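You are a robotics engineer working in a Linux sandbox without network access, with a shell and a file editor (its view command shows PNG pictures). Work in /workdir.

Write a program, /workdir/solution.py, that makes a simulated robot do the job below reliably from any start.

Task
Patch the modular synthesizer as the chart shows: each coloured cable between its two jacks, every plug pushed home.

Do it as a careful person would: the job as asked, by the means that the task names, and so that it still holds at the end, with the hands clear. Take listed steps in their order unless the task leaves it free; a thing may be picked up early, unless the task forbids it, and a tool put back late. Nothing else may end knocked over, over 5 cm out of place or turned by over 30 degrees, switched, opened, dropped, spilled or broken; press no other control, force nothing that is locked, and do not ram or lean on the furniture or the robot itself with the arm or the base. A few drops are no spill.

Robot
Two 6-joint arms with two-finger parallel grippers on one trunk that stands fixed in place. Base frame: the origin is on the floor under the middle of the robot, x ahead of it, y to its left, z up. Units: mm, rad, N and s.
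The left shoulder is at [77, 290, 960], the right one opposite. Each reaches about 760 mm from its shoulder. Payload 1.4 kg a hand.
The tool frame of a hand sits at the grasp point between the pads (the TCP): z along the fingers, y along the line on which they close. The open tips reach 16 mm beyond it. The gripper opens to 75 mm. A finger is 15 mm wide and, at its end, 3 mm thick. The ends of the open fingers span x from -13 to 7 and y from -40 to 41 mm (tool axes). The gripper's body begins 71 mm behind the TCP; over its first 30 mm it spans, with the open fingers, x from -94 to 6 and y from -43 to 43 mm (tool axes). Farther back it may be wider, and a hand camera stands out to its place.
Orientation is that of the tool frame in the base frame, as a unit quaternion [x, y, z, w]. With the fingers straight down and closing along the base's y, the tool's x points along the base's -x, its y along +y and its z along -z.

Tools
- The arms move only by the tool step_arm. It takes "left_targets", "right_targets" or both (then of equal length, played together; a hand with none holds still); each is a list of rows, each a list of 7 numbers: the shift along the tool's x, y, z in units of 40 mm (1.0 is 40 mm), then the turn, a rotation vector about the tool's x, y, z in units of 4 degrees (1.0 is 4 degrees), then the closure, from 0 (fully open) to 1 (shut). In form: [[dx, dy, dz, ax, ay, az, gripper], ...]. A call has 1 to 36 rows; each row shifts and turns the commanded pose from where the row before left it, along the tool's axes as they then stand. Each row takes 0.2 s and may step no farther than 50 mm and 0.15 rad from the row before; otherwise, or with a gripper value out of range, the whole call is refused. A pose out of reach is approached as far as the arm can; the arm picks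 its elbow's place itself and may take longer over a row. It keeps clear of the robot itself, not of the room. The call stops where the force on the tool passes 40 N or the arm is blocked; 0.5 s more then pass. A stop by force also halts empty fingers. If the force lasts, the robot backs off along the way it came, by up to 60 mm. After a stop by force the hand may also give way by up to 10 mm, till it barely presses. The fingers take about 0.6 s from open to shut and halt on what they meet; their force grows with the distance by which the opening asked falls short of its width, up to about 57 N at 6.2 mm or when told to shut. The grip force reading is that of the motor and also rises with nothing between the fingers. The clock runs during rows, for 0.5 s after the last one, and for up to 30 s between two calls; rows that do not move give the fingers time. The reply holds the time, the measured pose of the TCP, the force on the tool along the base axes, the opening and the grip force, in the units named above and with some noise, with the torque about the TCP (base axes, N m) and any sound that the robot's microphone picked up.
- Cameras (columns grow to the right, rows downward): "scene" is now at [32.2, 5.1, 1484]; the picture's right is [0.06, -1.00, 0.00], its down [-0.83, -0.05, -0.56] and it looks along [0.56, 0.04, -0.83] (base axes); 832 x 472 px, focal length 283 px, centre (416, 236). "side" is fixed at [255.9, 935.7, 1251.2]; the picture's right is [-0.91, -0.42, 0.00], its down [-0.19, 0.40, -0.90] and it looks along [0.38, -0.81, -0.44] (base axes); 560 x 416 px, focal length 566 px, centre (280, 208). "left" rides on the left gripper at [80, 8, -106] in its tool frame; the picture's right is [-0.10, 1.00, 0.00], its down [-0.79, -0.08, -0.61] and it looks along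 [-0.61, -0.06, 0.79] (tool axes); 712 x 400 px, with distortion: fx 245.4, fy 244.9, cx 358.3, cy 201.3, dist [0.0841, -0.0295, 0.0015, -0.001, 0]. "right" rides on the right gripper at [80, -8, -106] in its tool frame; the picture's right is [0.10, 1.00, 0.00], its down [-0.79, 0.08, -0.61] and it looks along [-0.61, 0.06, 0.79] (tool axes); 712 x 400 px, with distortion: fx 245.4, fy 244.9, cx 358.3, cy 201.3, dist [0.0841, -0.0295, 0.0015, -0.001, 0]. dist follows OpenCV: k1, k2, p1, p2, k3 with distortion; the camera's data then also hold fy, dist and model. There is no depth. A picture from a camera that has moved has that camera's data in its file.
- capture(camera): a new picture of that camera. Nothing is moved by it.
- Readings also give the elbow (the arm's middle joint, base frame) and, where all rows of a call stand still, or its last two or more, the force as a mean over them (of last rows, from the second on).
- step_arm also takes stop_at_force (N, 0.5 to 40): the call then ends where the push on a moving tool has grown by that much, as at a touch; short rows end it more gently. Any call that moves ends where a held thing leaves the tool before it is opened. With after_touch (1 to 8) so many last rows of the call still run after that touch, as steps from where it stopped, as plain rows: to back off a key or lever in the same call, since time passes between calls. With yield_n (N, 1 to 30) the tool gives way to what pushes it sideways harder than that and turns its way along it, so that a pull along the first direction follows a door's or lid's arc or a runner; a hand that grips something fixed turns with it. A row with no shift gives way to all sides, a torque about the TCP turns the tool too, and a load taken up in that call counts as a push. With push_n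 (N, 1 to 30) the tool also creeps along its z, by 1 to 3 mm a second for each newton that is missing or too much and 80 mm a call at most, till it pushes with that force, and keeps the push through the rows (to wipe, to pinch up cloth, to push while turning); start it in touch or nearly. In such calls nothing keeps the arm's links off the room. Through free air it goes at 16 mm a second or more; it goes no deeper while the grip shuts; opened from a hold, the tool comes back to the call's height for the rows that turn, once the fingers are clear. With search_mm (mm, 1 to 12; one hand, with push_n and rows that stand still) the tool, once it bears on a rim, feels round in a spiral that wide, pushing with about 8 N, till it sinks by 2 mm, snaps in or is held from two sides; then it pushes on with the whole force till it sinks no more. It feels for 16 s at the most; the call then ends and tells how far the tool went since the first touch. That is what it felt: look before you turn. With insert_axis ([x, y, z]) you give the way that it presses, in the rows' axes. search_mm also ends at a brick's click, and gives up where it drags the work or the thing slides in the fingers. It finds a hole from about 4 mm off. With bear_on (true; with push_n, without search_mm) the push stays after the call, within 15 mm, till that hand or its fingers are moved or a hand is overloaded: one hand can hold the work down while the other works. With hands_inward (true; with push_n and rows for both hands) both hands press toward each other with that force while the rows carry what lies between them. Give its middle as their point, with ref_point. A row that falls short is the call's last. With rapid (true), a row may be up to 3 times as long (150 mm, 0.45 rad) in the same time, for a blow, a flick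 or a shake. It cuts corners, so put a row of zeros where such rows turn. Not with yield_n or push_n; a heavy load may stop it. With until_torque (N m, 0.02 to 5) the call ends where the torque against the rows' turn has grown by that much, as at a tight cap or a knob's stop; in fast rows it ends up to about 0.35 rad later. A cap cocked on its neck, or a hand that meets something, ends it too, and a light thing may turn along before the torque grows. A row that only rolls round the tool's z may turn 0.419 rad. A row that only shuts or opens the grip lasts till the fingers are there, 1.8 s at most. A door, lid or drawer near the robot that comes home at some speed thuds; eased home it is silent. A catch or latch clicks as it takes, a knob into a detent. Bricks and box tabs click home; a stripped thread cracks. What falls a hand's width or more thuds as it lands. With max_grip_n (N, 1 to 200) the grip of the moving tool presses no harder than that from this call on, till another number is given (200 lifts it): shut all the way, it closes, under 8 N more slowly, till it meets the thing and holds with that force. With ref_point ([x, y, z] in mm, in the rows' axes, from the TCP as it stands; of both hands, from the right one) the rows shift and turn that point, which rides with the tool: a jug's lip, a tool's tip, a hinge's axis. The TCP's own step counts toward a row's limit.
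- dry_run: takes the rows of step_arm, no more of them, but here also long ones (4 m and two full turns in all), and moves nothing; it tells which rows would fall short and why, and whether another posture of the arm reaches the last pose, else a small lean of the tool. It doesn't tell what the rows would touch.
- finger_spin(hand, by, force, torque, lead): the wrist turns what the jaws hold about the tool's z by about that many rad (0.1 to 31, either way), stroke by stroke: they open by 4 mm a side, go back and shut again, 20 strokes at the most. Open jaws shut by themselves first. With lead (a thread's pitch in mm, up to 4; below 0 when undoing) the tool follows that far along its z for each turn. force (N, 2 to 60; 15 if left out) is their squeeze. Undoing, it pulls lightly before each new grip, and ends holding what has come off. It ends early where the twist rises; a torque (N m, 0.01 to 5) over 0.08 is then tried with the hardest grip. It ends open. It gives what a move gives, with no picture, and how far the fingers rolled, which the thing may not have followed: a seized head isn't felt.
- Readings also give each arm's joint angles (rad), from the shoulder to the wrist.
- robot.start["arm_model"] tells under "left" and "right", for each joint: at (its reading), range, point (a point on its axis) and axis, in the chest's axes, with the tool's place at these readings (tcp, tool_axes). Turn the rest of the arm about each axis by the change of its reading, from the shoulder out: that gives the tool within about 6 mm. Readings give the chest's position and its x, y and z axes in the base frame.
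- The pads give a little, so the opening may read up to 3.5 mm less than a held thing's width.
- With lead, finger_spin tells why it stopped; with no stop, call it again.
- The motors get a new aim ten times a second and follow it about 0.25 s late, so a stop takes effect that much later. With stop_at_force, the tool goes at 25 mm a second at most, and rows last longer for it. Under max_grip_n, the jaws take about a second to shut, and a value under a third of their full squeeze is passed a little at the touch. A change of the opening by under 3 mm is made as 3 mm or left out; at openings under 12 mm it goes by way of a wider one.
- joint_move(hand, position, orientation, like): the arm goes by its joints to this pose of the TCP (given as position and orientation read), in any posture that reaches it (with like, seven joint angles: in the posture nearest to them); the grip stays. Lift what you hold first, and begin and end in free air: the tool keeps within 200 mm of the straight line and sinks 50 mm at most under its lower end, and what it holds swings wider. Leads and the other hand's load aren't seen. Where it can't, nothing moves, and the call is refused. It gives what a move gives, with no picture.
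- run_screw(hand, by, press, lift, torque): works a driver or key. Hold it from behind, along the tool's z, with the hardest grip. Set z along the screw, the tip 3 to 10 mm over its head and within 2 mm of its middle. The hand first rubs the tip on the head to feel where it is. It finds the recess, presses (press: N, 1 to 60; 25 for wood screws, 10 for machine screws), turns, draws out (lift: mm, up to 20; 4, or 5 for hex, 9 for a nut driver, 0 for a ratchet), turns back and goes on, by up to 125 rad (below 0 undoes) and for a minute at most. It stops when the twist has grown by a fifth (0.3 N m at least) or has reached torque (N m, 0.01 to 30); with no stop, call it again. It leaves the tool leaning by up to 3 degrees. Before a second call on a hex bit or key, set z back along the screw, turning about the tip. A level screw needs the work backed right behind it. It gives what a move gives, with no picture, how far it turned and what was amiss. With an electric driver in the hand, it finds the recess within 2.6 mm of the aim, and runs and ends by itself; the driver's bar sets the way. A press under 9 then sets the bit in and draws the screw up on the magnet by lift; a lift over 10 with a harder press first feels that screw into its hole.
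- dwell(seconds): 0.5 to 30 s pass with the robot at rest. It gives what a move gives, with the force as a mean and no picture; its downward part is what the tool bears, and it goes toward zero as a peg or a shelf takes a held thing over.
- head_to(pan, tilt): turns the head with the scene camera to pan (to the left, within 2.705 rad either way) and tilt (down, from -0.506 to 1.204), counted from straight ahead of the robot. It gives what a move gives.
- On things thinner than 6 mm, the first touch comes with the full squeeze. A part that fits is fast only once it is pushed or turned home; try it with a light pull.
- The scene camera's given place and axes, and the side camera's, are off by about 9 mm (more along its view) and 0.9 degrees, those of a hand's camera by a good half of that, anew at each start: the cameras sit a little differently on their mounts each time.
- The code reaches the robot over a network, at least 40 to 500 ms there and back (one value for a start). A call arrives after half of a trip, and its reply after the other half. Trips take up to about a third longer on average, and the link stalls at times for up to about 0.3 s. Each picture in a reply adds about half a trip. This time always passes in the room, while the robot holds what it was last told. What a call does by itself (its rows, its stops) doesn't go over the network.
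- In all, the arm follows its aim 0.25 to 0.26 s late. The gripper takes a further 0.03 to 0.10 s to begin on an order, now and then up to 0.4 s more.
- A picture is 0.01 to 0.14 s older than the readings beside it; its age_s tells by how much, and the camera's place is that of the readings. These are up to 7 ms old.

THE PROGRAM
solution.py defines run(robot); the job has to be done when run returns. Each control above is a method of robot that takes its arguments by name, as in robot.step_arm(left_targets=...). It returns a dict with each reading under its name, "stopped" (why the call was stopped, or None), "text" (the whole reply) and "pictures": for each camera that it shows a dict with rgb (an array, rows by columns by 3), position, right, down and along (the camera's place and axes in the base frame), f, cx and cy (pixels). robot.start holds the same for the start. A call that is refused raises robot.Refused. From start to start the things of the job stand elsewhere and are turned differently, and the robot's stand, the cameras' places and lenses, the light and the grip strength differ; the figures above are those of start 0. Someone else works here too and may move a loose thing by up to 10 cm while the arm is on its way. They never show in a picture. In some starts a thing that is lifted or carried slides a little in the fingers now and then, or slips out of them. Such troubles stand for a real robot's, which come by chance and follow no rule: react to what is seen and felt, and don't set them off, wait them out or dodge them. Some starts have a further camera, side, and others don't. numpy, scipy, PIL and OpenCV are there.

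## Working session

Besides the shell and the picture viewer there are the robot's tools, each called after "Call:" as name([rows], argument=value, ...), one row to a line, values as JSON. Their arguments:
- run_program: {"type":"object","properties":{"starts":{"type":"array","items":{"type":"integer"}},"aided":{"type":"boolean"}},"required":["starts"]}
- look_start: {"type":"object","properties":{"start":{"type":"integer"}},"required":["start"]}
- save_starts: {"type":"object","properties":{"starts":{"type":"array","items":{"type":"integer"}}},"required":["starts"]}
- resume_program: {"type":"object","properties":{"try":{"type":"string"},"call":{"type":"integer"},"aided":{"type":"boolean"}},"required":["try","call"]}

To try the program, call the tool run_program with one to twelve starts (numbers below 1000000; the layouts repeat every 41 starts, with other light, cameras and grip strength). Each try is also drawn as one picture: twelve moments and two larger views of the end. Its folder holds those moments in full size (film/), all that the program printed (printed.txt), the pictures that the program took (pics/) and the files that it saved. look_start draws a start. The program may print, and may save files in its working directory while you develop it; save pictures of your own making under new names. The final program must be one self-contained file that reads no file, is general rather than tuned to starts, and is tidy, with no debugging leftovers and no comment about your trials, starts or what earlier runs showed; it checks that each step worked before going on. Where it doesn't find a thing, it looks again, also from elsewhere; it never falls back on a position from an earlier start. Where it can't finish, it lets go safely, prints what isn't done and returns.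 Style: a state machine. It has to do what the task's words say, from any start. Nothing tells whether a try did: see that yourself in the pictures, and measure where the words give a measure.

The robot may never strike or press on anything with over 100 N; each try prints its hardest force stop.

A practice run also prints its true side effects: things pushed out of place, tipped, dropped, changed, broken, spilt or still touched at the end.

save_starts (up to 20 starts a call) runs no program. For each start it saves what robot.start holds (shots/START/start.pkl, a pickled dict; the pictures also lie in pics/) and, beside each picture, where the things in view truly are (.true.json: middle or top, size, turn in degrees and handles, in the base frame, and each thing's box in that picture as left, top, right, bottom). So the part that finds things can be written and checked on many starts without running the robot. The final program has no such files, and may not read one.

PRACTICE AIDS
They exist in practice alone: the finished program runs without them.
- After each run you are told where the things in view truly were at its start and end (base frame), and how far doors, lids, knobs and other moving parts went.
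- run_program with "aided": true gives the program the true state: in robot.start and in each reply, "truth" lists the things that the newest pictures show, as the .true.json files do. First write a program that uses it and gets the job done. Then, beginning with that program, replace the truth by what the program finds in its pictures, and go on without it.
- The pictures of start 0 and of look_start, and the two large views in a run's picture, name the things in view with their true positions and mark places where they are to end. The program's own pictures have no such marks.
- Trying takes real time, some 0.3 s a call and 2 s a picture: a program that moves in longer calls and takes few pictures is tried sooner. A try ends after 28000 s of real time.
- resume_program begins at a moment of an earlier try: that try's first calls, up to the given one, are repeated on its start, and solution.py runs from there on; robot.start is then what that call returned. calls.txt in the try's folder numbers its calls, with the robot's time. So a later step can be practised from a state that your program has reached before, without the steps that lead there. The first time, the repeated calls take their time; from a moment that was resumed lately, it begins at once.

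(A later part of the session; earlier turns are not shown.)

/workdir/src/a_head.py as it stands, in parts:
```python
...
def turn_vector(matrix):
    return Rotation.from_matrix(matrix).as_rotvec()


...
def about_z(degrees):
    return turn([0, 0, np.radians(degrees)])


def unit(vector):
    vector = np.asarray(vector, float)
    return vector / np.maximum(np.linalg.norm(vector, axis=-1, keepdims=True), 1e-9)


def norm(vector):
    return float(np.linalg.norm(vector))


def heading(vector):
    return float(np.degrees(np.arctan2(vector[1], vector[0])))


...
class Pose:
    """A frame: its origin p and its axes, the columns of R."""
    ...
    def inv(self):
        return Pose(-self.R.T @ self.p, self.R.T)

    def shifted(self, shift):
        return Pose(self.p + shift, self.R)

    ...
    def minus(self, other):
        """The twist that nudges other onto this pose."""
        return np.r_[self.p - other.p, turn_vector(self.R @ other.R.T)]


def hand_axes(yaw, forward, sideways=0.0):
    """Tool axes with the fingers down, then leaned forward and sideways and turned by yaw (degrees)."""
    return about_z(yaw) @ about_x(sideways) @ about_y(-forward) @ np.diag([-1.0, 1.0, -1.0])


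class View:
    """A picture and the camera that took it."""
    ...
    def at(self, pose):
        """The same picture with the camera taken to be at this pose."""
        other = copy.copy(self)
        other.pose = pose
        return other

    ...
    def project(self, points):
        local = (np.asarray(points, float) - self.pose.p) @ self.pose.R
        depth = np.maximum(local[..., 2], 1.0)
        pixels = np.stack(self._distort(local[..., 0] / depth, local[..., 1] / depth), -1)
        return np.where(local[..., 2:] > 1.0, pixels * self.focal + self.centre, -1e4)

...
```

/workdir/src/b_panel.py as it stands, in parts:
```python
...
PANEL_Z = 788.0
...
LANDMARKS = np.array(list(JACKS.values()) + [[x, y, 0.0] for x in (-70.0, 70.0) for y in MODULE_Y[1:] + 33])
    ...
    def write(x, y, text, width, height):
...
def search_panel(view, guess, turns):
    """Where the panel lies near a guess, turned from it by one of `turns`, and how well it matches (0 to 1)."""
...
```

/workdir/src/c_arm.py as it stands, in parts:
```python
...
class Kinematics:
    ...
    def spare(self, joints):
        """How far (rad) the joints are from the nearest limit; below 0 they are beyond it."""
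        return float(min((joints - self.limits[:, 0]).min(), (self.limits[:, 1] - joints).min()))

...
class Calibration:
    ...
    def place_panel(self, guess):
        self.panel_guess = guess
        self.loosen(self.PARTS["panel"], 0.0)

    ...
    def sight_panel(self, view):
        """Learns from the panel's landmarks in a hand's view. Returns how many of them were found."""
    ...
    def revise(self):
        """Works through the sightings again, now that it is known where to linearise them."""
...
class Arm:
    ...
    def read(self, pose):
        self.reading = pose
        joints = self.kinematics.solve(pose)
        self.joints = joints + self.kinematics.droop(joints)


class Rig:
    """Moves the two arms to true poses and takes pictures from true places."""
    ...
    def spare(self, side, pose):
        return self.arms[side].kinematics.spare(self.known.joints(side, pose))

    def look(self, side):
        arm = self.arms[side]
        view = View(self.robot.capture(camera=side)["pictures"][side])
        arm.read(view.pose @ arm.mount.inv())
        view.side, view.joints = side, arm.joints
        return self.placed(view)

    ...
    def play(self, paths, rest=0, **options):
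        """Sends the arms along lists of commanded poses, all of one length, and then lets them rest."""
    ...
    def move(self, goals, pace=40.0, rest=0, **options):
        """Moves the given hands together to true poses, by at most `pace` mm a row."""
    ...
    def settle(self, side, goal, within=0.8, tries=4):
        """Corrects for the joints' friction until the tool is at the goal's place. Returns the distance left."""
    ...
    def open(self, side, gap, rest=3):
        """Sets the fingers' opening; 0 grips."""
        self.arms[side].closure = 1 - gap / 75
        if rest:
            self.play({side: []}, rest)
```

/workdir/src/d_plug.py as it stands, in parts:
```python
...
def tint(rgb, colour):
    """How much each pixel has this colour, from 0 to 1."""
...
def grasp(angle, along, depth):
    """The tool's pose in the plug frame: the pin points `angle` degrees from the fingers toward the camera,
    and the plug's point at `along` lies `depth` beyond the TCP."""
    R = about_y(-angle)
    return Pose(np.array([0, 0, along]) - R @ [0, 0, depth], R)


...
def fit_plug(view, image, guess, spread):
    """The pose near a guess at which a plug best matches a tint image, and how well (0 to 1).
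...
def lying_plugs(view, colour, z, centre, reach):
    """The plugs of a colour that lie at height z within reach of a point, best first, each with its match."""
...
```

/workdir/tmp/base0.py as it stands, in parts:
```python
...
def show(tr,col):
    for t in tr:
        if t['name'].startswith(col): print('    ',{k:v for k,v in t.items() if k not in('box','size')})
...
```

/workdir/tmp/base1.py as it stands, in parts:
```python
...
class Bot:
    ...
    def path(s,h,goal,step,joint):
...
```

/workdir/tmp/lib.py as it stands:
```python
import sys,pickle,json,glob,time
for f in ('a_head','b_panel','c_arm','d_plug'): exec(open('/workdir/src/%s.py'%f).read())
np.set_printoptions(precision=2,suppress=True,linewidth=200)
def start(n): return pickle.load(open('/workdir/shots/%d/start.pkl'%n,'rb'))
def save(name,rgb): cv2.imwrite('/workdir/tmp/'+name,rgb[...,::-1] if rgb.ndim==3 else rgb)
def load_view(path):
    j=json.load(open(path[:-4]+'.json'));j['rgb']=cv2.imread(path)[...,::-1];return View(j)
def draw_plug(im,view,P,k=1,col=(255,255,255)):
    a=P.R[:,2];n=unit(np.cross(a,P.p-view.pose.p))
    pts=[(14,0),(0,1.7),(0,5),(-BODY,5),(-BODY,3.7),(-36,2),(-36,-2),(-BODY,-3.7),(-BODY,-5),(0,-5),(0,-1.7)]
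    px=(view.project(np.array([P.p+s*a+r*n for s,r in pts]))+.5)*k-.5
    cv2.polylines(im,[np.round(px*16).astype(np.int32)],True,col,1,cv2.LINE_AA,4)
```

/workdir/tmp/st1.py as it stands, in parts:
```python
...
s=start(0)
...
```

View /workdir/tmp/a.png

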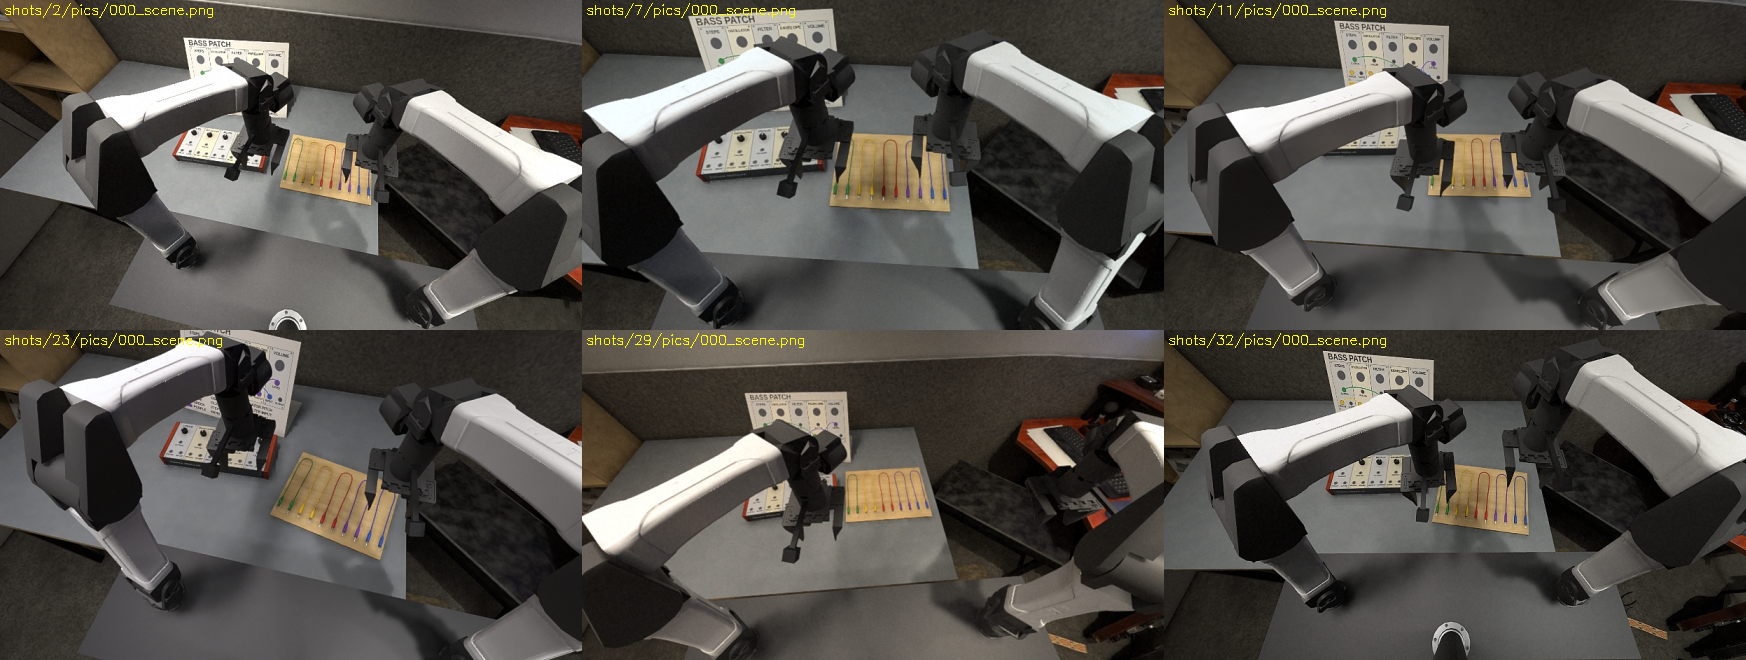

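```bash
cd /workdir; python3 tmp/st1.py; cat > src/z_dev.py <<'E'


# ---------------------------------------------------------------- development harness
import pickle, time, os
np.set_printoptions(precision=2, suppress=True, linewidth=200)
KEYS = ('t:', 'left_', 'right_', 'chest', 'head', 'left joints', 'right joints')
class Spy:
    def __init__(s, robot, n=0): s.r = robot; s.n = n; s.start = robot.start; s.Refused = robot.Refused; s.t0 = time.time(); s.truth = None; s.t = 0
    def __getattr__(s, name):
        def call(**kw):
            r = getattr(s.r, name)(**kw); s.n += 1; s.truth = r.get('truth', s.truth); s.t = r.get('t', s.t)
            notes = [l for l in r['text'].split('\n') if l and not l.startswith(KEYS) and not l.startswith('stops so far')]
            if name != 'capture' and notes: print('   #%d' % s.n, name, {k: v for k, v in kw.items() if 'targets' not in k}, [n[:330] for n in notes])
            return r
        return call
SPY = [None]
def log(*a): print('[%d t%.0f w%.0f]' % (SPY[0].n, SPY[0].t, time.time() - SPY[0].t0), *a, flush=True)
def freeze(o, memo):
    if isinstance(o, Spy): return ('@spy',)
    if isinstance(o, dict): return {k: freeze(v, memo) for k, v in o.items() if k != 'sightings'}
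    if isinstance(o, (list, tuple, set)): return type(o)(freeze(v, memo) for v in o)
    if type(o).__name__ in globals() and hasattr(o, '__dict__') and not isinstance(o, np.ndarray):
        if id(o) in memo: return ('@ref', id(o))
        memo[id(o)] = 1; return ('@obj', id(o), type(o).__name__, freeze(o.__dict__, memo))
    return o
def thaw(o, memo):
    if isinstance(o, tuple) and o and isinstance(o[0], str) and o[0][:1] == '@':
        if o[0] == '@spy': return SPY[0]
        if o[0] == '@ref': return memo[o[1]]
        x = memo[o[1]] = object.__new__(globals()[o[2]]); x.__dict__.update(thaw(o[3], memo))
        if o[2] == 'Calibration': x.sightings = []
        return x
    if isinstance(o, dict): return {k: thaw(v, memo) for k, v in o.items()}
    if isinstance(o, (list, tuple, set)): return type(o)(thaw(v, memo) for v in o)
    return o
def checkpoint(job, state):
    log('=====', state); pickle.dump((SPY[0].n, state, freeze(job, {})), open('ck_%03d_%s.pk' % (SPY[0].n, state), 'wb'))
def note(tag, view, **kw):
    pickle.dump(dict(tag=tag, n=SPY[0].n, side=getattr(view, 'side', 'scene'), pose=(view.pose.p, view.pose.R), **freeze(kw, {})), open('v_%03d_%s.pk' % (SPY[0].n, tag), 'wb'))
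def snap(*cams):
    for c in cams or ('side',):
        try: SPY[0].capture(camera=c)
        except SPY[0].Refused: pass
def true_plugs(col):
    out = []
    for t in SPY[0].truth or []:
        if t['name'] == col + ' mini plug':
            y = np.radians(t['yaw']); a = np.radians(t['tilt']); ax = -np.array([-np.sin(a) * np.sin(y), np.sin(a) * np.cos(y), np.cos(a)])
            out.append((np.array(t['centre']) + 11 * ax, ax))
    return out
def compare(col, P):
    T = true_plugs(col)
    if T:
        p, a = min(T, key=lambda t: norm(t[0] - P.p)); log('   truth-est', p - P.p, 'in plug frame', P.R.T @ (p - P.p), np.degrees(P.R.T @ a)[:2])
def run(robot):
    spy = SPY[0] = Spy(robot)
    if robot.start.get('t', 99) > 0.5:
        spy.n, state, frozen = pickle.load(open(RESUME, 'rb')); job = thaw(frozen, {}); state = RESUME_STATE or state
    else: job, state = Job(spy), 'survey'
    job.work(state, checkpoint)
E
cat > build.sh <<'E'
#!/bin/bash
# usage: build.sh [checkpoint [state]]
cd /workdir
cat src/a_head.py src/b_panel.py src/c_arm.py src/d_plug.py src/e_job.py src/z_dev.py > solution.py
echo "RESUME='$( [ -n "$1" ] && realpath $1)';RESUME_STATE='$2'" >> solution.py
[ -f tmp/extra.py ] && cat tmp/extra.py >> solution.py
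python3 -c "import ast;ast.parse(open('solution.py').read())"
E
chmod +x build.sh
cat > src/e_job.py <<'E'
# ---------------------------------------------------------------- the job

TABLE_Z, BOARD_Z = 740.0, 749.0
PARKED = {"left": Pose([250, 450, 1000], hand_axes(30, 0)), "right": Pose([265, -450, 976], hand_axes(0, 0))}
# The hand's outermost points in the tool frame: fingertips, camera, gripper body and wrist.
HULL = np.array([[0, 0, 16], [104, 0, -100], [104, 0, -130], [75, 0, -100], [-94, 50, -64], [-94, -50, -64],
                 [10, 50, -64], [10, -50, -64], [-44, 0, -200]], float)
HOLD = grasp(25, -14, 8)


class Job:
    def __init__(self, robot):
        self.robot = robot
        self.rig = Rig(robot)
        self.known = self.rig.known

    def work(self, state, hook):
        while state:
            hook(self, state)
            state = getattr(self, state)()

    def headroom(self, pose, floor):
        """How far the hand keeps above a level, off the robot's own platform and in front of the chart."""
        points = pose(HULL)
        x, _, z = points.T
        behind = self.known.panel().inv()(points)[:, 0]
        return min((z - floor).min(), np.maximum(x - 175, z - 895).min(), (110 + 0.3 * (z - 800) - behind).min())

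    def survey(self):
        self.rig.open("left", 0, 0)
        self.rig.open("right", 0, 0)
        self.rig.move(PARKED)
        view = View(self.robot.capture(camera="scene")["pictures"]["scene"])
        panel, score = search_panel(view, Pose([500, 270, PANEL_Z]), np.arange(-60, 61, 2))
        log(panel.p, heading(panel.R[:, 0]), score)
        self.known.place_panel(panel)
        return "calibrate"

    def viewpoints(self, side, count):
        """Hand poses that show the panel from postures as unlike as possible, the best view of it first."""
        random, panel, mount = np.random.default_rng(0), self.known.panel(), self.known.mount(side)
        poses, joints, overview = [], [], []
        for _ in range(3000):
            R = hand_axes(*random.uniform([-100, -15, -50], [100, 85, 50]))
            sight = unit(R @ mount.R @ [random.uniform(-0.5, 0.5), random.uniform(-0.5, -0.15), 1])
            target = panel([-15, random.uniform(-110, 70), 0])
            pose = Pose(target - sight * random.uniform(160, 300) - R @ mount.p, R)
            if sight[2] < -0.5 and self.headroom(pose, 860) > 0 and self.rig.spare(side, pose) > 0.12:
                local = (pose @ mount).inv()(panel(LANDMARKS))
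                x, y = local[:, 0] / local[:, 2], local[:, 1] / local[:, 2]
                seen = np.sum((local[:, 2] > 0) & (np.abs(x) < 1.2) & (y > -0.7) & (y < 0.9 * np.abs(x) - 0.2) & (y < 0.3))
                if seen >= 12:
                    poses.append(pose)
                    joints.append(self.known.joints(side, pose) * [1.5, 1.5, 1.5, 1, 1, 0.8])
                    overview.append(seen - 10 * sight[2])
            if len(poses) >= 150:
                break
        joints, chosen = np.array(joints), [int(np.argmax(overview))]
        while len(chosen) < min(count, len(poses)):
            chosen.append(int(np.argmax(np.linalg.norm(joints[:, None] - joints[chosen], axis=2).min(axis=1))))
        for i in range(1, len(chosen)):
            chosen[i:] = sorted(chosen[i:], key=lambda j: norm(joints[j] - joints[chosen[i - 1]]))
        return [poses[i] for i in chosen]

    def travel(self, side, goal, floor, rest=2):
        """Moves a hand to a pose, by way of a higher one if it would dip under a level on the way."""
        route = self.rig.route(side, goal)
        if min(self.headroom(route(u), floor) for u in np.linspace(0.2, 0.8, 7)) < 0:
            self.rig.move({side: route(0.5).shifted([0, 0, 50])})
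        return self.rig.move({side: goal}, rest=rest)

    def calibrate(self):
        for side, count in (("left", 9), ("right", 7)):
            for pose in self.viewpoints(side, count):
                self.travel(side, pose, 840)
                before = self.known.panel().inv() @ self.rig.pose(side)
                view = self.rig.look(side)
                found = self.known.sight_panel(view)
                e = (self.known.panel().inv() @ self.rig.pose(side)).minus(before)
                log(side, pose.p, found, e[:3], np.degrees(e[3:]))
            self.travel(side, PARKED[side] if side == "left" else Pose([350, -100, 950], hand_axes(0, 0)), 840, 0)
        log(self.known.panel().p, heading(self.known.panel().R[:, 0]))
        self.known.revise()
        log(self.known.panel().p, heading(self.known.panel().R[:, 0]))
        return "look_for_plug"

    def look_for_plug(self):
        self.colour = "green"
        self.rig.open("right", 24, 0)
        self.rig.move({"right": Pose([440, -20, 880], hand_axes(0, -15))}, rest=2)
        view = self.rig.look("right")
        found = lying_plugs(view, self.colour, BOARD_Z + 5, [420, 0], 220)
        log([(p.p, s) for p, s in found])
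        self.plug = max([p for p, s in found if s > 0.7], key=lambda p: p.p[1])
        compare(self.colour, self.plug)
        return "pick"

    def pick(self):
        rig = self.rig
        grip = grasp(115, 11, 11)
        rig.move({"right": (self.plug @ grip).shifted([0, 0, 25])}, rest=2)
        view = rig.look("right")
        self.plug, score = fit_plug(view, tint(view.rgb, self.colour), self.plug, [0.1, 3, 3, 5, 0.1])
        note("pick", view, plug=self.plug)
        log(self.plug.p, score); compare(self.colour, self.plug)
        goal = self.plug @ grip
        rig.move({"right": goal.shifted([0, 0, 10])}, rest=1)
        log(rig.settle("right", goal.shifted([0, 0, 10])))
        reply = rig.play({"right": [rig.arms["right"].aim.shifted([0, 0, -3 * i]) for i in range(1, 9)]}, stop_at_force=6)
        log(rig.pose("right").p - goal.p)
        rig.look("right"); snap()
        rig.open("right", 0, 4)
        log("gap", rig.arms["right"].gap, rig.pose("right").p - goal.p)
        self.held = rig.pose("right").inv() @ self.plug
        rig.look("right"); snap(); compare(self.colour, rig.pose("right") @ self.held)
        rig.move({"right": rig.pose("right").shifted([10, 0, 90])}, rest=1)
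        log("gap", rig.arms["right"].gap)
        snap(); compare(self.colour, rig.pose("right") @ self.held)
        return "present"

    def present(self):
        rig = self.rig
        R = hand_axes(75, 70)
        root = np.r_[self.plug.p[:2] + [30, 20], 900]
        rig.open("left", 50, 0)
        pose = Pose(root - R @ self.held.p, R)
        self.turned = Pose(R=about_z(90))
        rig.move({"right": pose}, rest=1)
        log("gap", rig.arms["right"].gap)
        snap(); compare(self.colour, rig.pose("right") @ self.held)
        plug = rig.pose("right") @ self.held
        rig.move({"left": plug @ self.turned @ Pose([60, 0, -60]) @ HOLD})
        rig.move({"left": plug @ self.turned @ Pose([40, 0, -10]) @ HOLD}, rest=2)
        return "take"

    def take(self):
        rig = self.rig
        for offset in ([20, 0, -5], [0, 0, 0], None):
            view = rig.look("left")
            guess = rig.pose("right") @ self.held
            plug, score = fit_plug(view, tint(view.rgb, self.colour), guess, [4, 0.3, 4, 0.5, 12])
            note("take", view, plug=plug, guess=guess)
            e = guess.inv() @ plug
            log(score, e.p, np.degrees(turn_vector(e.R)))
            self.held = rig.pose("right").inv() @ plug
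            snap(); compare(self.colour, plug)
            if offset:
                rig.open("left", 24, 0)
                goal = plug @ self.turned @ Pose(offset) @ HOLD
                rig.move({"left": goal}, pace=10, rest=2)
                log(rig.settle("left", goal))
        rig.open("left", 0, 4)
        log("gaps", rig.arms["left"].gap, rig.arms["right"].gap, rig.arms["left"].force, rig.arms["right"].force)
        rig.look("left"); snap("side", "right"); compare(self.colour, plug)
        self.carried = rig.pose("left").inv() @ plug @ self.turned
        rig.open("right", 20, 3)
        rig.move({"right": rig.pose("right") @ Pose([10, 0, -50])}, rest=1)
        log("gaps", rig.arms["left"].gap, rig.arms["right"].gap)
        rig.look("left"); snap("side", "right"); compare(self.colour, rig.pose("left") @ self.carried)
        return "stop"

    def stop(self):
        return None
E
./build.sh; cat > tmp/t11.py <<'E'
exec(open('/workdir/tmp/lib.py').read());exec(open('/workdir/src/e_job.py').read())
class Fake: pass
r=Fake();r.start=start(3)
for p,yaw in (([468,277],-2),([600,383],20),([441,261],-25),([560,383],-25)):
    j=Job(r);j.known.place_panel(Pose([*p,788],about_z(yaw)))
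    for side,n in (('left',9),('right',7)):
        t=time.time();V=j.viewpoints(side,n);print(side,time.time()-t)
        for v in V: print('  ',v.p,j.known.joints(side,v))
E
python3 tmp/t11.py
```

```text
pin in tool [0.42 0.   0.91]
0 0    6/ 12    3/  3    4/  4    1/  1    2/  2    0/  0
0 30    2/ 12    3/  6    1/  1    2/  2    2/  2    1/  1
0 45    2/ 15    2/ 10    2/  4    2/  2    2/  2    1/  2
0 60    1/ 14    1/ 11    2/  4    1/  2    2/  3    2/  3
0 90    3/ 16    1/ 14    2/ 13    3/ 11    2/ 10    3/  5
0 120    2/ 16    1/ 21    2/ 22    2/ 23    2/ 24    1/ 18
0 150    2/ 12    0/ 25    2/ 29    1/ 34    2/ 37    2/ 30
0 180    7/ 22    7/ 30    6/ 34    6/ 42    7/ 46    6/ 40
20 0    8/ 33    8/ 28    8/ 11    4/  4    1/  1    0/  0
20 30    5/ 29    5/ 24    5/  7    2/  2    2/  2    0/  0
20 45    6/ 29    5/ 25    4/ 22    6/  8    2/  2    1/  1
20 60    5/ 28    6/ 25    5/ 22    5/ 11    4/  4    2/  2
20 90    6/ 29    5/ 27    5/ 25    5/ 19    5/ 14    2/  8
20 120    6/ 33    5/ 33    4/ 33    6/ 33    5/ 29    6/ 20
20 150    7/ 35    7/ 38    6/ 41    5/ 45    7/ 42    8/ 33
20 180   10/ 38   10/ 42    9/ 47    8/ 53    9/ 50    9/ 41
35 0   10/ 42    9/ 38    9/ 34    1/  1    3/  3    0/  0
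35 30    7/ 38    7/ 35    8/ 29    5/  5    2/  2    2/  2
35 45    7/ 38    6/ 34    6/ 31    9/ 22    3/  3    2/  2
35 60    7/ 37    7/ 34    6/ 31    7/ 22   10/ 11    2/  2
35 90    7/ 38    7/ 36    6/ 34    7/ 27   10/ 19    5/ 11
35 120    8/ 42    7/ 42    6/ 42    7/ 39   10/ 33    8/ 23
35 150   10/ 44    9/ 47    8/ 50    7/ 51   10/ 44   10/ 34
35 180   10/ 47    9/ 52    9/ 55    9/ 59   11/ 52   10/ 41
left 0.2817995548248291
   [450.68  90.71 943.49] [0.54 0.62 1.14 1.25 1.93 1.23]
   [468.26 359.89 908.45] [-0.21  0.76  1.07  1.32  1.37 -0.21]
   [405.68 373.36 943.28] [-0.05  0.31  1.62  1.24  1.64 -1.67]
   [443.8  221.9  913.39] [ 0.44  0.04  2.38 -0.11  1.93 -1.04]
   [330.47  90.71 901.99] [0.87 0.17 2.02 0.61 2.11 0.32]
   [398.   187.57 891.29] [ 0.42 -0.13  2.67 -0.3   2.03  1.3 ]
   [335.56 258.74 905.92] [-0.3  -0.3   2.69  0.09  0.99  0.92]
   [416.06 299.2  907.41] [-0.3   0.23  2.01  0.57  1.01  0.53]
   [424.21 352.74 906.43] [-0.46  0.02  2.59 -0.33  0.58 -1.48]
right 0.5712747573852539
   [414.17  94.02 942.88] [0.86 0.87 0.75 1.09 1.68 0.2 ]
   [426.63 232.37 903.51] [0.83 0.95 1.09 0.16 1.22 0.93]
   [382.3  169.68 931.06] [0.93 0.53 1.65 0.12 1.69 1.58]
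   [400.04 229.18 891.46] [1.01 1.07 0.67 0.91 1.87 1.87]
   [338.58 165.39 928.35] [ 1.25  0.76  1.22  0.55  2.22 -0.57]
   [483.3  137.08 918.82] [ 0.78  0.73  1.32  0.2   1.31 -0.75]
   [382.71 160.36 932.55] [ 1.09  0.52  1.82 -0.28  1.82 -0.88]
left 0.3675527572631836
   [586.81 294.76 945.83] [-0.09  0.7   1.08  0.91  1.48  1.03]
   [474.49 519.68 887.73] [-0.7   0.78  1.23  0.9   0.94  0.07]
   [495.13 363.31 905.92] [-0.44  0.41  1.91  0.23  0.91  0.78]
   [538.8  355.31 928.7 ] [ 0.03  0.38  1.75  0.28  1.91 -0.4 ]
   [501.59 456.44 919.67] [-0.3   0.21  2.35 -0.56  1.49 -0.85]
   [547.31 451.54 906.43] [-0.54  0.52  1.88 -0.03  0.52 -1.59]
   [607.16 363.14 960.12] [-0.14  0.62  1.2   0.81  1.22 -1.75]
   [577.44 324.67 891.12] [ 0.22  0.98  0.99  0.91  2.35 -0.63]
   [580.31 240.56 886.11] [0.21 0.49 1.88 0.   2.12 1.48]Traceback (most recent call last):
  File "/workdir/tmp/t11.py", line 7, in <module>
    t=time.time();V=j.viewpoints(side,n);print(side,time.time()-t)
                    ~~~~~~~~~~~~^^^^^^^^
  File "<string>", line 58, in viewpoints
    return _wrapfunc(a, 'argmax', axis=axis, out=out, **kwds)
    return _wrapit(obj, method, *args, **kwds)
    result = getattr(arr, method)(*args, **kwds)
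ValueError: attempt to get argmax of an empty sequence
```

```bash
cd /workdir; python3 - <<'E'
s=open('src/e_job.py').read()
s=s.replace("for _ in range(3000):","for trial in range(6000):").replace("random.uniform(160, 300)","random.uniform(160, 280 + trial / 20)").replace("if sight[2] < -0.5 and","if sight[2] < -0.42 and")
open('src/e_job.py','w').write(s)
E
./build.sh; python3 tmp/t11.py | tail -55
```

```text
   [339.54 -12.3  905.34] [ 0.5   0.16  2.33 -0.1   1.06  1.27]
left 0.33315110206604004
   [557.55 349.61 921.38] [-0.22  0.72  1.14  0.87  1.23  0.18]
   [548.03 170.03 886.38] [0.4  1.02 0.72 1.2  2.04 0.18]
   [656.55 302.57 936.79] [ 0.05  0.95  0.71  1.    1.51 -1.58]
   [555.82 520.16 899.21] [-0.62  0.67  1.53  0.38  0.63 -1.68]
   [444.81 454.02 911.99] [-0.57  0.09  2.49 -0.4   0.84 -1.4 ]
   [470.92 247.61 909.48] [ 0.2   0.22  1.95  0.37  1.68 -0.29]
   [458.9  395.24 972.25] [-0.51  0.15  1.92  0.52  1.11  1.13]
   [451.71 346.05 899.52] [0.09 0.44 1.67 1.02 2.33 1.8 ]
   [513.11 298.94 922.76] [ 0.11  0.17  2.41 -0.55  2.1   1.2 ]
right 1.3183372020721436
   [ 306.39  185.54 1018.64] [1.01 0.78 0.67 1.31 1.54 1.89]
   [458.8  115.7  917.32] [0.57 0.96 0.97 0.65 0.88 0.9 ]
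   [431.98  65.21 970.69] [ 0.68  0.74  0.9   1.02  1.13 -0.48]
   [357.96  68.49 995.92] [ 0.82  0.31  1.53  0.62  1.25 -0.5 ]
   [510.29 230.61 954.86] [ 0.95  1.01  0.86  0.17  1.69 -0.94]
   [349.74 211.34 943.17] [1.   0.59 1.51 0.18 1.62 1.42]
   [381.13  17.72 947.6 ] [0.56 0.19 2.08 0.06 1.21 1.23]
left 0.23095989227294922
   [353.76 182.74 941.45] [0.65 0.19 1.84 0.99 2.22 0.5 ]
   [374.77 156.67 896.1 ] [0.14 0.14 2.16 0.39 1.02 0.3 ]
   [363.43 325.61 943.37] [-0.43  0.33  1.75  1.19  0.76 -0.53]
   [461.46 263.   884.21] [ 0.28  0.47  1.68  0.89  1.78 -1.45]
   [388.9  217.16 909.66] [ 0.55 -0.12  2.55 -0.07  2.01 -0.95]
   [332.39 229.38 912.53] [-0.02 -0.49  2.72  0.14  1.35  1.19]
   [400.38 186.41 922.76] [ 0.64 -0.09  2.59 -0.17  2.55  1.61]
   [490.02 224.18 913.57] [0.01 0.64 1.28 1.19 1.4  1.49]
   [407.42 342.76 908.17] [-0.45 -0.06  2.67 -0.32  0.58 -1.47]
right 0.6250951290130615
   [ 297.82  164.33 1022.43] [1.08 0.71 0.73 1.32 1.76 1.68]
   [424.59 206.74 922.43] [0.83 0.8  1.26 0.28 1.38 1.64]
   [297.91 145.49 978.4 ] [1.07 0.24 1.87 0.22 1.8  1.67]
   [305.14  84.71 943.34] [0.74 0.55 1.46 0.73 0.81 0.15]
   [479.58 234.85 905.22] [ 0.94  1.12  0.68  0.46  1.52 -0.93]
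   [240.82 129.56 976.69] [ 1.44  0.52  1.4   0.75  2.31 -0.36]
   [403.     6.57 970.78] [ 0.78  0.06  2.19 -0.16  1.52 -0.85]
left 0.2912907600402832
   [472.76 304.74 941.45] [ 0.19  0.34  1.67  0.71  2.1  -0.02]
   [568.32 395.55 916.97] [-0.36  0.52  1.64  0.33  1.26  1.2 ]
   [396.12 360.68 909.33] [-0.46 -0.12  2.51  0.01  1.2   1.05]
   [514.55 465.12 918.24] [-0.31  0.26  2.29 -0.55  1.48 -0.86]
   [421.77 295.77 903.12] [ 0.34  0.03  2.54 -0.38  2.32 -0.15]
   [526.42 464.76 908.17] [-0.6   0.49  1.91  0.05  0.48 -1.67]
   [508.08 382.53 940.49] [-0.1   0.64  1.14  1.3   1.53 -1.79]
   [530.39 454.09 880.37] [-0.44  0.98  0.81  1.16  1.17 -0.14]
   [531.75 326.53 894.29] [0.12 0.92 0.9  1.33 2.33 1.2 ]
right 1.292867660522461
   [ 370.61  159.85 1076.42] [0.82 0.59 0.94 0.86 1.26 1.2 ]
   [419.32 102.78 905.34] [0.65 0.58 1.73 0.03 1.16 1.38]
   [293.02  31.31 947.6 ] [ 0.77 -0.04  2.34 -0.01  1.36  1.38]
   [264.96  82.3  995.92] [ 1.05  0.13  1.75  0.53  1.4  -0.33]
   [497.04 214.98 925.44] [ 0.98  0.98  1.02  0.07  1.84 -0.89]
   [408.89 215.51 941.31] [1.15 1.03 0.72 0.6  2.33 0.29]
   [ 489.1    75.52 1006.15] [ 0.62  0.78  0.77  0.96  1.02 -0.98]
```

Call:
run_program(starts=[3], aided=true)

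```text
start 3: the program ran to its end; ended at 138 s after 77 calls; force stops 0; side effects: modular green a is still touched; modular green cable is still touched; picture: runs/014_start3/film.png
truly, at the start (base frame, mm): yellow synth cable middle [476.0, -87.0, 751.0]; yellow mini plug middle [367.0, -61.0, 754.0], turned -94.0 degrees; yellow mini plug middle [364.0, -97.0, 754.0], turned -94.0 degrees; red synth cable middle [471.0, -157.0, 751.0]; red mini plug middle [361.0, -131.0, 754.0], turned -94.0 degrees; red mini plug middle [359.0, -167.0, 754.0], turned -94.0 degrees; blue synth cable middle [461.0, -297.0, 751.0]; blue mini plug middle [351.0, -271.0, 754.0], turned -94.0 degrees; blue mini plug middle [349.0, -307.0, 754.0], turned -94.0 degrees; green synth cable middle [481.0, -18.0, 751.0]; green mini plug middle [372.0, 8.0, 754.0], turned -94.0 degrees; green mini plug middle [369.0, -27.0, 754.0], turned -94.0 degrees; purple synth cable middle [466.0, -227.0, 751.0]; purple mini plug middle [356.0, -201.0, 754.0], turned -94.0 degrees; purple mini plug middle [354.0, -237.0, 754.0], turned -94.0 degrees; modular gain knob middle [499.0, 143.0, 796.0], turned to 218.0 degrees (shut 0.0, open 270.0)
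truly, at the end (base frame, mm): yellow synth cable middle [476.0, -87.0, 751.0]; yellow mini plug middle [367.0, -61.0, 754.0], turned -94.0 degrees; yellow mini plug middle [364.0, -97.0, 754.0], turned -94.0 degrees; red synth cable middle [471.0, -157.0, 751.0]; red mini plug middle [361.0, -131.0, 754.0], turned -94.0 degrees; red mini plug middle [359.0, -167.0, 754.0], turned -94.0 degrees; blue synth cable middle [461.0, -297.0, 751.0]; blue mini plug middle [351.0, -271.0, 754.0], turned -94.0 degrees; blue mini plug middle [349.0, -307.0, 754.0], turned -94.0 degrees; green synth cable middle [466.0, 42.0, 842.0]; green mini plug middle [403.0, 29.0, 904.0], turned -9.0 degrees; green mini plug middle [370.0, -30.0, 757.0], turned -17.0 degrees; purple synth cable middle [466.0, -227.0, 751.0]; purple mini plug middle [356.0, -201.0, 754.0], turned -94.0 degrees; purple mini plug middle [354.0, -237.0, 754.0], turned -94.0 degrees; modular gain knob middle [499.0, 143.0, 796.0], turned to 218.0 degrees (shut 0.0, open 270.0)
truly, parts that move: modular gain knob turns from 0 (shut) to 270 (open) degrees: 218 at the start, 218 to 218 on the way, 218 at the end; modular tempo knob turns from 0 (shut) to 270 (open) degrees: 70 at the start, 70 to 70 on the way, 70 at the end; modular decay knob turns from 0 (shut) to 270 (open) degrees: 181 at the start, 181 to 181 on the way, 181 at the end; modular cutoff knob turns from 0 (shut) to 270 (open) degrees: 144 at the start, 144 to 144 on the way, 144 at the end; modular tune knob turns from 0 (shut) to 270 (open) degrees: 107 at the start, 107 to 107 on the way, 107 at the end
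 [371.86 128.25 900.62] 19 [-2.79 -2.01 -2.22] [-0.66  0.02 -0.04]
[29 t72 w27] right [410.6  169.43 907.86] 16 [-5.11 -1.12  7.59] [ 0.46 -0.29  1.42]
[31 t77 w29] right [338.9  -15.1  905.34] 15 [4.37 0.11 0.98] [ 0.04 -0.67  0.04]
[33 t80 w30] right [257.24 129.24 977.25] 22 [ 0.51 -0.36  0.88] [-0.08 -0.3   0.05]
[35 t83 w31] right [314.19 235.1  892.56] 16 [ 0.46 -0.36 -1.38] [-0.07 -0.05 -0.13]
[36 t87 w32] [466.55 266.77 788.  ] -3.484190210617595
[36 t87 w32] [466.44 266.8  788.  ] -3.4787631542875337
[36 t87 w32] ===== look_for_plug
[38 t90 w33] [(array([346.3 , -30.24, 754.  ]), 1.0), (array([349.78,   6.28, 754.01]), 0.9995903968811035)]
[38 t90 w33]    truth-est [11.24  2.49 -0.01] in plug frame [ -0.01   3.5  -10.97] [ 0.   -1.21]
[38 t90 w33] ===== pick
[40 t94 w35] [356.38   0.48 754.  ] 0.7676007151603699
[40 t94 w35]    truth-est [4.65 8.29 0.  ] in plug frame [ 0.01  8.66 -3.91] [-0.02 -0.95]
[42 t97 w35] 0.37444859002983955
   #43 step_arm {'stop_at_force': 6} ["stopped in row 5 (right hand): the force on the tool changed by as much as was asked; the commanded pose now lies on the row's line, as far along as the tool got"]
[43 t98 w36] [-1.25 -1.59  3.36]
[46 t101 w38] gap 8.5 [-1.1  -3.19  3.49]
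[48 t101 w39]    truth-est [4.82 5.72 0.23] in plug frame [ 0.24  6.11 -4.31] [-0.05 -2.86]
[49 t104 w40] gap 8.5
[50 t104 w40]    truth-est [2.8  5.13 0.24] in plug frame [ 0.22  5.36 -2.33] [ 0.38 -3.16]
[50 t104 w40] ===== present
[51 t110 w43] gap 8.5
[52 t110 w44]    truth-est [12.91  1.96 -3.24] in plug frame [ -5.87 -12.01  -1.56] [ 0.6  -5.64]
[54 t115 w46] ===== take
[55 t115 w46] 0.9661715626716614 [3.26 0.02 1.97] [ 0.02  0.38 -0.  ]
[56 t115 w47]    truth-est [13.51  5.58 -4.61] in plug frame [ -9.39 -11.68  -3.21] [-0.7  -4.68]
[61 t123 w52] 1.4033757058538994
[62 t123 w52] 0.9460985064506531 [-0.87 -0.04 -2.57] [ 0.    1.29 -0.  ]
[63 t123 w53]    truth-est [13.28  2.94 -6.03] in plug frame [ -8.6  -12.13  -0.54] [-1.98 -4.64]
[66 t128 w57] 0.2866401872994736
[67 t128 w58] 0.5722959637641907 [-1.41 -0.01 -0.66] [ 0.07  3.21 -0.  ]
[68 t128 w59]    truth-est [13.49  1.43 -4.87] in plug frame [ -6.78 -12.71  -0.64] [-5.06 -4.49]
[69 t131 w60] gaps 8.8 8.5 [-3.9  0.8 -0.8] [-0.1 -1.   1. ]
[72 t131 w62]    truth-est [13.47  0.3  -4.74] in plug frame [ -5.96 -12.98   0.11] [-4.06 -4.55]
[74 t136 w65] gaps 8.8 19.6
[77 t136 w68]    truth-est [13.99  0.28 -4.95] in plug frame [-13.49   6.2    0.16] [-4.51  4.08]
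[77 t136 w68] ===== stop
```

```bash
cd /workdir; head -28 runs/014_start3/printed.txt; cat > tmp/show.py <<'E'
exec(open('/workdir/tmp/lib.py').read())
import os
# show.py run first last [cols scale]: pictures of calls first..last with the noted plugs drawn in
run=glob.glob('/workdir/runs/%03d_*'%int(sys.argv[1]))[0];a,b=int(sys.argv[2]),int(sys.argv[3])
cols=int(sys.argv[4]) if len(sys.argv)>4 else 3;k=float(sys.argv[5]) if len(sys.argv)>5 else .8
only=sys.argv[6].split(',') if len(sys.argv)>6 and sys.argv[6]!='-' else None
crop=[int(x) for x in sys.argv[7].split(',')] if len(sys.argv)>7 else None
def thaw(o,memo):
    if isinstance(o,tuple) and o and isinstance(o[0],str):
        if o[0]=='@ref': return memo[o[1]]
        if o[0]=='@obj': memo[o[1]]=Pose(o[3]['p'],o[3]['R']);return memo[o[1]]
    if isinstance(o,dict): return {k:thaw(v,memo) for k,v in o.items()}
    if isinstance(o,list): return [thaw(v,memo) for v in o]
    return o
ims=[]
for f in sorted(glob.glob(run+'/pics/*.png'),key=lambda f:int(os.path.basename(f).split('_')[0])):
    n=int(os.path.basename(f).split('_')[0])
    if not a<=n<=b: continue
    notes=[thaw(pickle.load(open(g,'rb')),{}) for g in glob.glob(run+'/v_%03d_*.pk'%n)]
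    if only and not any(o in f or any(o==d['tag'] for d in notes) for o in only): continue
    v=load_view(f);im=cv2.resize(v.rgb,None,fx=k,fy=k,interpolation=cv2.INTER_CUBIC if k>1 else cv2.INTER_AREA);tag=''
    if os.environ.get('G'): im=(255*(im/255.)**float(os.environ['G'])).astype(np.uint8)
    for d in notes:
        w=v.at(Pose(*d['pose']));tag+=' '+d['tag']
        if os.environ.get('N'): continue
        for key,col in (('guess',(255,0,255)),('plug',(255,255,255)),('plugs',(255,255,255))):
            P=d.get(key)
            for p in (P if isinstance(P,list) else [P] if P else []): draw_plug(im,w,p,k,col)
        for p in np.reshape(d.get('points',[]),(-1,3)):
            cv2.circle(im,tuple(int(x) for x in np.clip((w.project(p)+.5)*k-.5,-999,9999)*16),32,(0,255,255),1,cv2.LINE_AA,4)
    if crop and v.width==712: im=im[int(crop[1]*k):int(crop[3]*k),int(crop[0]*k):int(crop[2]*k)].copy()
    cv2.putText(im,os.path.basename(f)[:-4]+tag,(4,14),0,0.45,(255,255,0),1);ims.append(im)
h=max(i.shape[0] for i in ims);w=max(i.shape[1] for i in ims);M=np.zeros((-(-len(ims)//cols)*h,cols*w,3),np.uint8)
for j,i in enumerate(ims): M[j//cols*h:j//cols*h+i.shape[0],j%cols*w:j%cols*w+i.shape[1]]=i
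save('a.png',M);print(len(ims),M.shape)
E
python3 tmp/show.py 14 38 77 3 0.85
```

```text
[0 t0 w0] ===== survey
[2 t3 w3] [490.18 275.35 788.  ] -2.0 0.8884705305099487
[2 t3 w3] ===== calibrate
[4 t9 w5] left [475.9   94.82 935.93] 21 [19.74 -0.73  0.14] [-0.29 -1.45  3.6 ]
[6 t13 w7] left [384.15 213.9  903.16] 22 [7.89 3.74 2.2 ] [-0.33 -0.35 -0.26]
[8 t17 w8] left [406.31 252.99 890.94] 17 [ 0.41  0.94 -2.18] [-0.26 -0.04 -0.14]
[10 t24 w10] left [424.95 200.51 922.76] 14 [-1.02 -0.62 -0.1 ] [0.09 0.1  0.2 ]
[12 t27 w11] left [335.55 244.66 909.33] 18 [-1.13 -1.33 -1.17] [-0.2  -0.1  -0.08]
[14 t30 w13] left [416.76 354.84 901.  ] 13 [-0.8   0.06 -0.28] [-0.22  0.02  0.01]
[16 t37 w15] left [429.   367.52 934.43] 14 [ 0.1  -0.5  -0.94] [0.08 0.01 0.2 ]
[18 t42 w17] left [490.09 358.66 909.57] 19 [-0.27 -0.8  -0.72] [ 0.03  0.19 -0.18]
[20 t48 w19] left [445.12 353.71 908.17] 15 [-0.   -0.39  0.53] [-0.2  -0.07  0.03]
[23 t60 w23] right [418.85  97.97 933.52] 22 [  0.08 -15.7  -16.42] [-2.31  3.44 -4.13]
[25 t64 w24] right [349.1  204.21 900.53] 17 [ 8.28 -0.34 -6.37] [-0.73  0.85  0.74]
[27 t67 w26] right [371.86 128.25 900.62] 19 [-2.79 -2.01 -2.22] [-0.66  0.02 -0.04]
[29 t72 w27] right [410.6  169.43 907.86] 16 [-5.11 -1.12  7.59] [ 0.46 -0.29  1.42]
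[31 t77 w29] right [338.9  -15.1  905.34] 15 [4.37 0.11 0.98] [ 0.04 -0.67  0.04]
[33 t80 w30] right [257.24 129.24 977.25] 22 [ 0.51 -0.36  0.88] [-0.08 -0.3   0.05]
[35 t83 w31] right [314.19 235.1  892.56] 16 [ 0.46 -0.36 -1.38] [-0.07 -0.05 -0.13]
[36 t87 w32] [466.55 266.77 788.  ] -3.484190210617595
[36 t87 w32] [466.44 266.8  788.  ] -3.4787631542875337
[36 t87 w32] ===== look_for_plug
[38 t90 w33] [(array([346.3 , -30.24, 754.  ]), 1.0), (array([349.78,   6.28, 754.01]), 0.9995903968811035)]
[38 t90 w33]    truth-est [11.24  2.49 -0.01] in plug frame [ -0.01   3.5  -10.97] [ 0.   -1.21]
[38 t90 w33] ===== pick
[40 t94 w35] [356.38   0.48 754.  ] 0.7676007151603699
[40 t94 w35]    truth-est [4.65 8.29 0.  ] in plug frame [ 0.01  8.66 -3.91] [-0.02 -0.95]
[42 t97 w35] 0.37444859002983955
14 (1770, 1815, 3)
```

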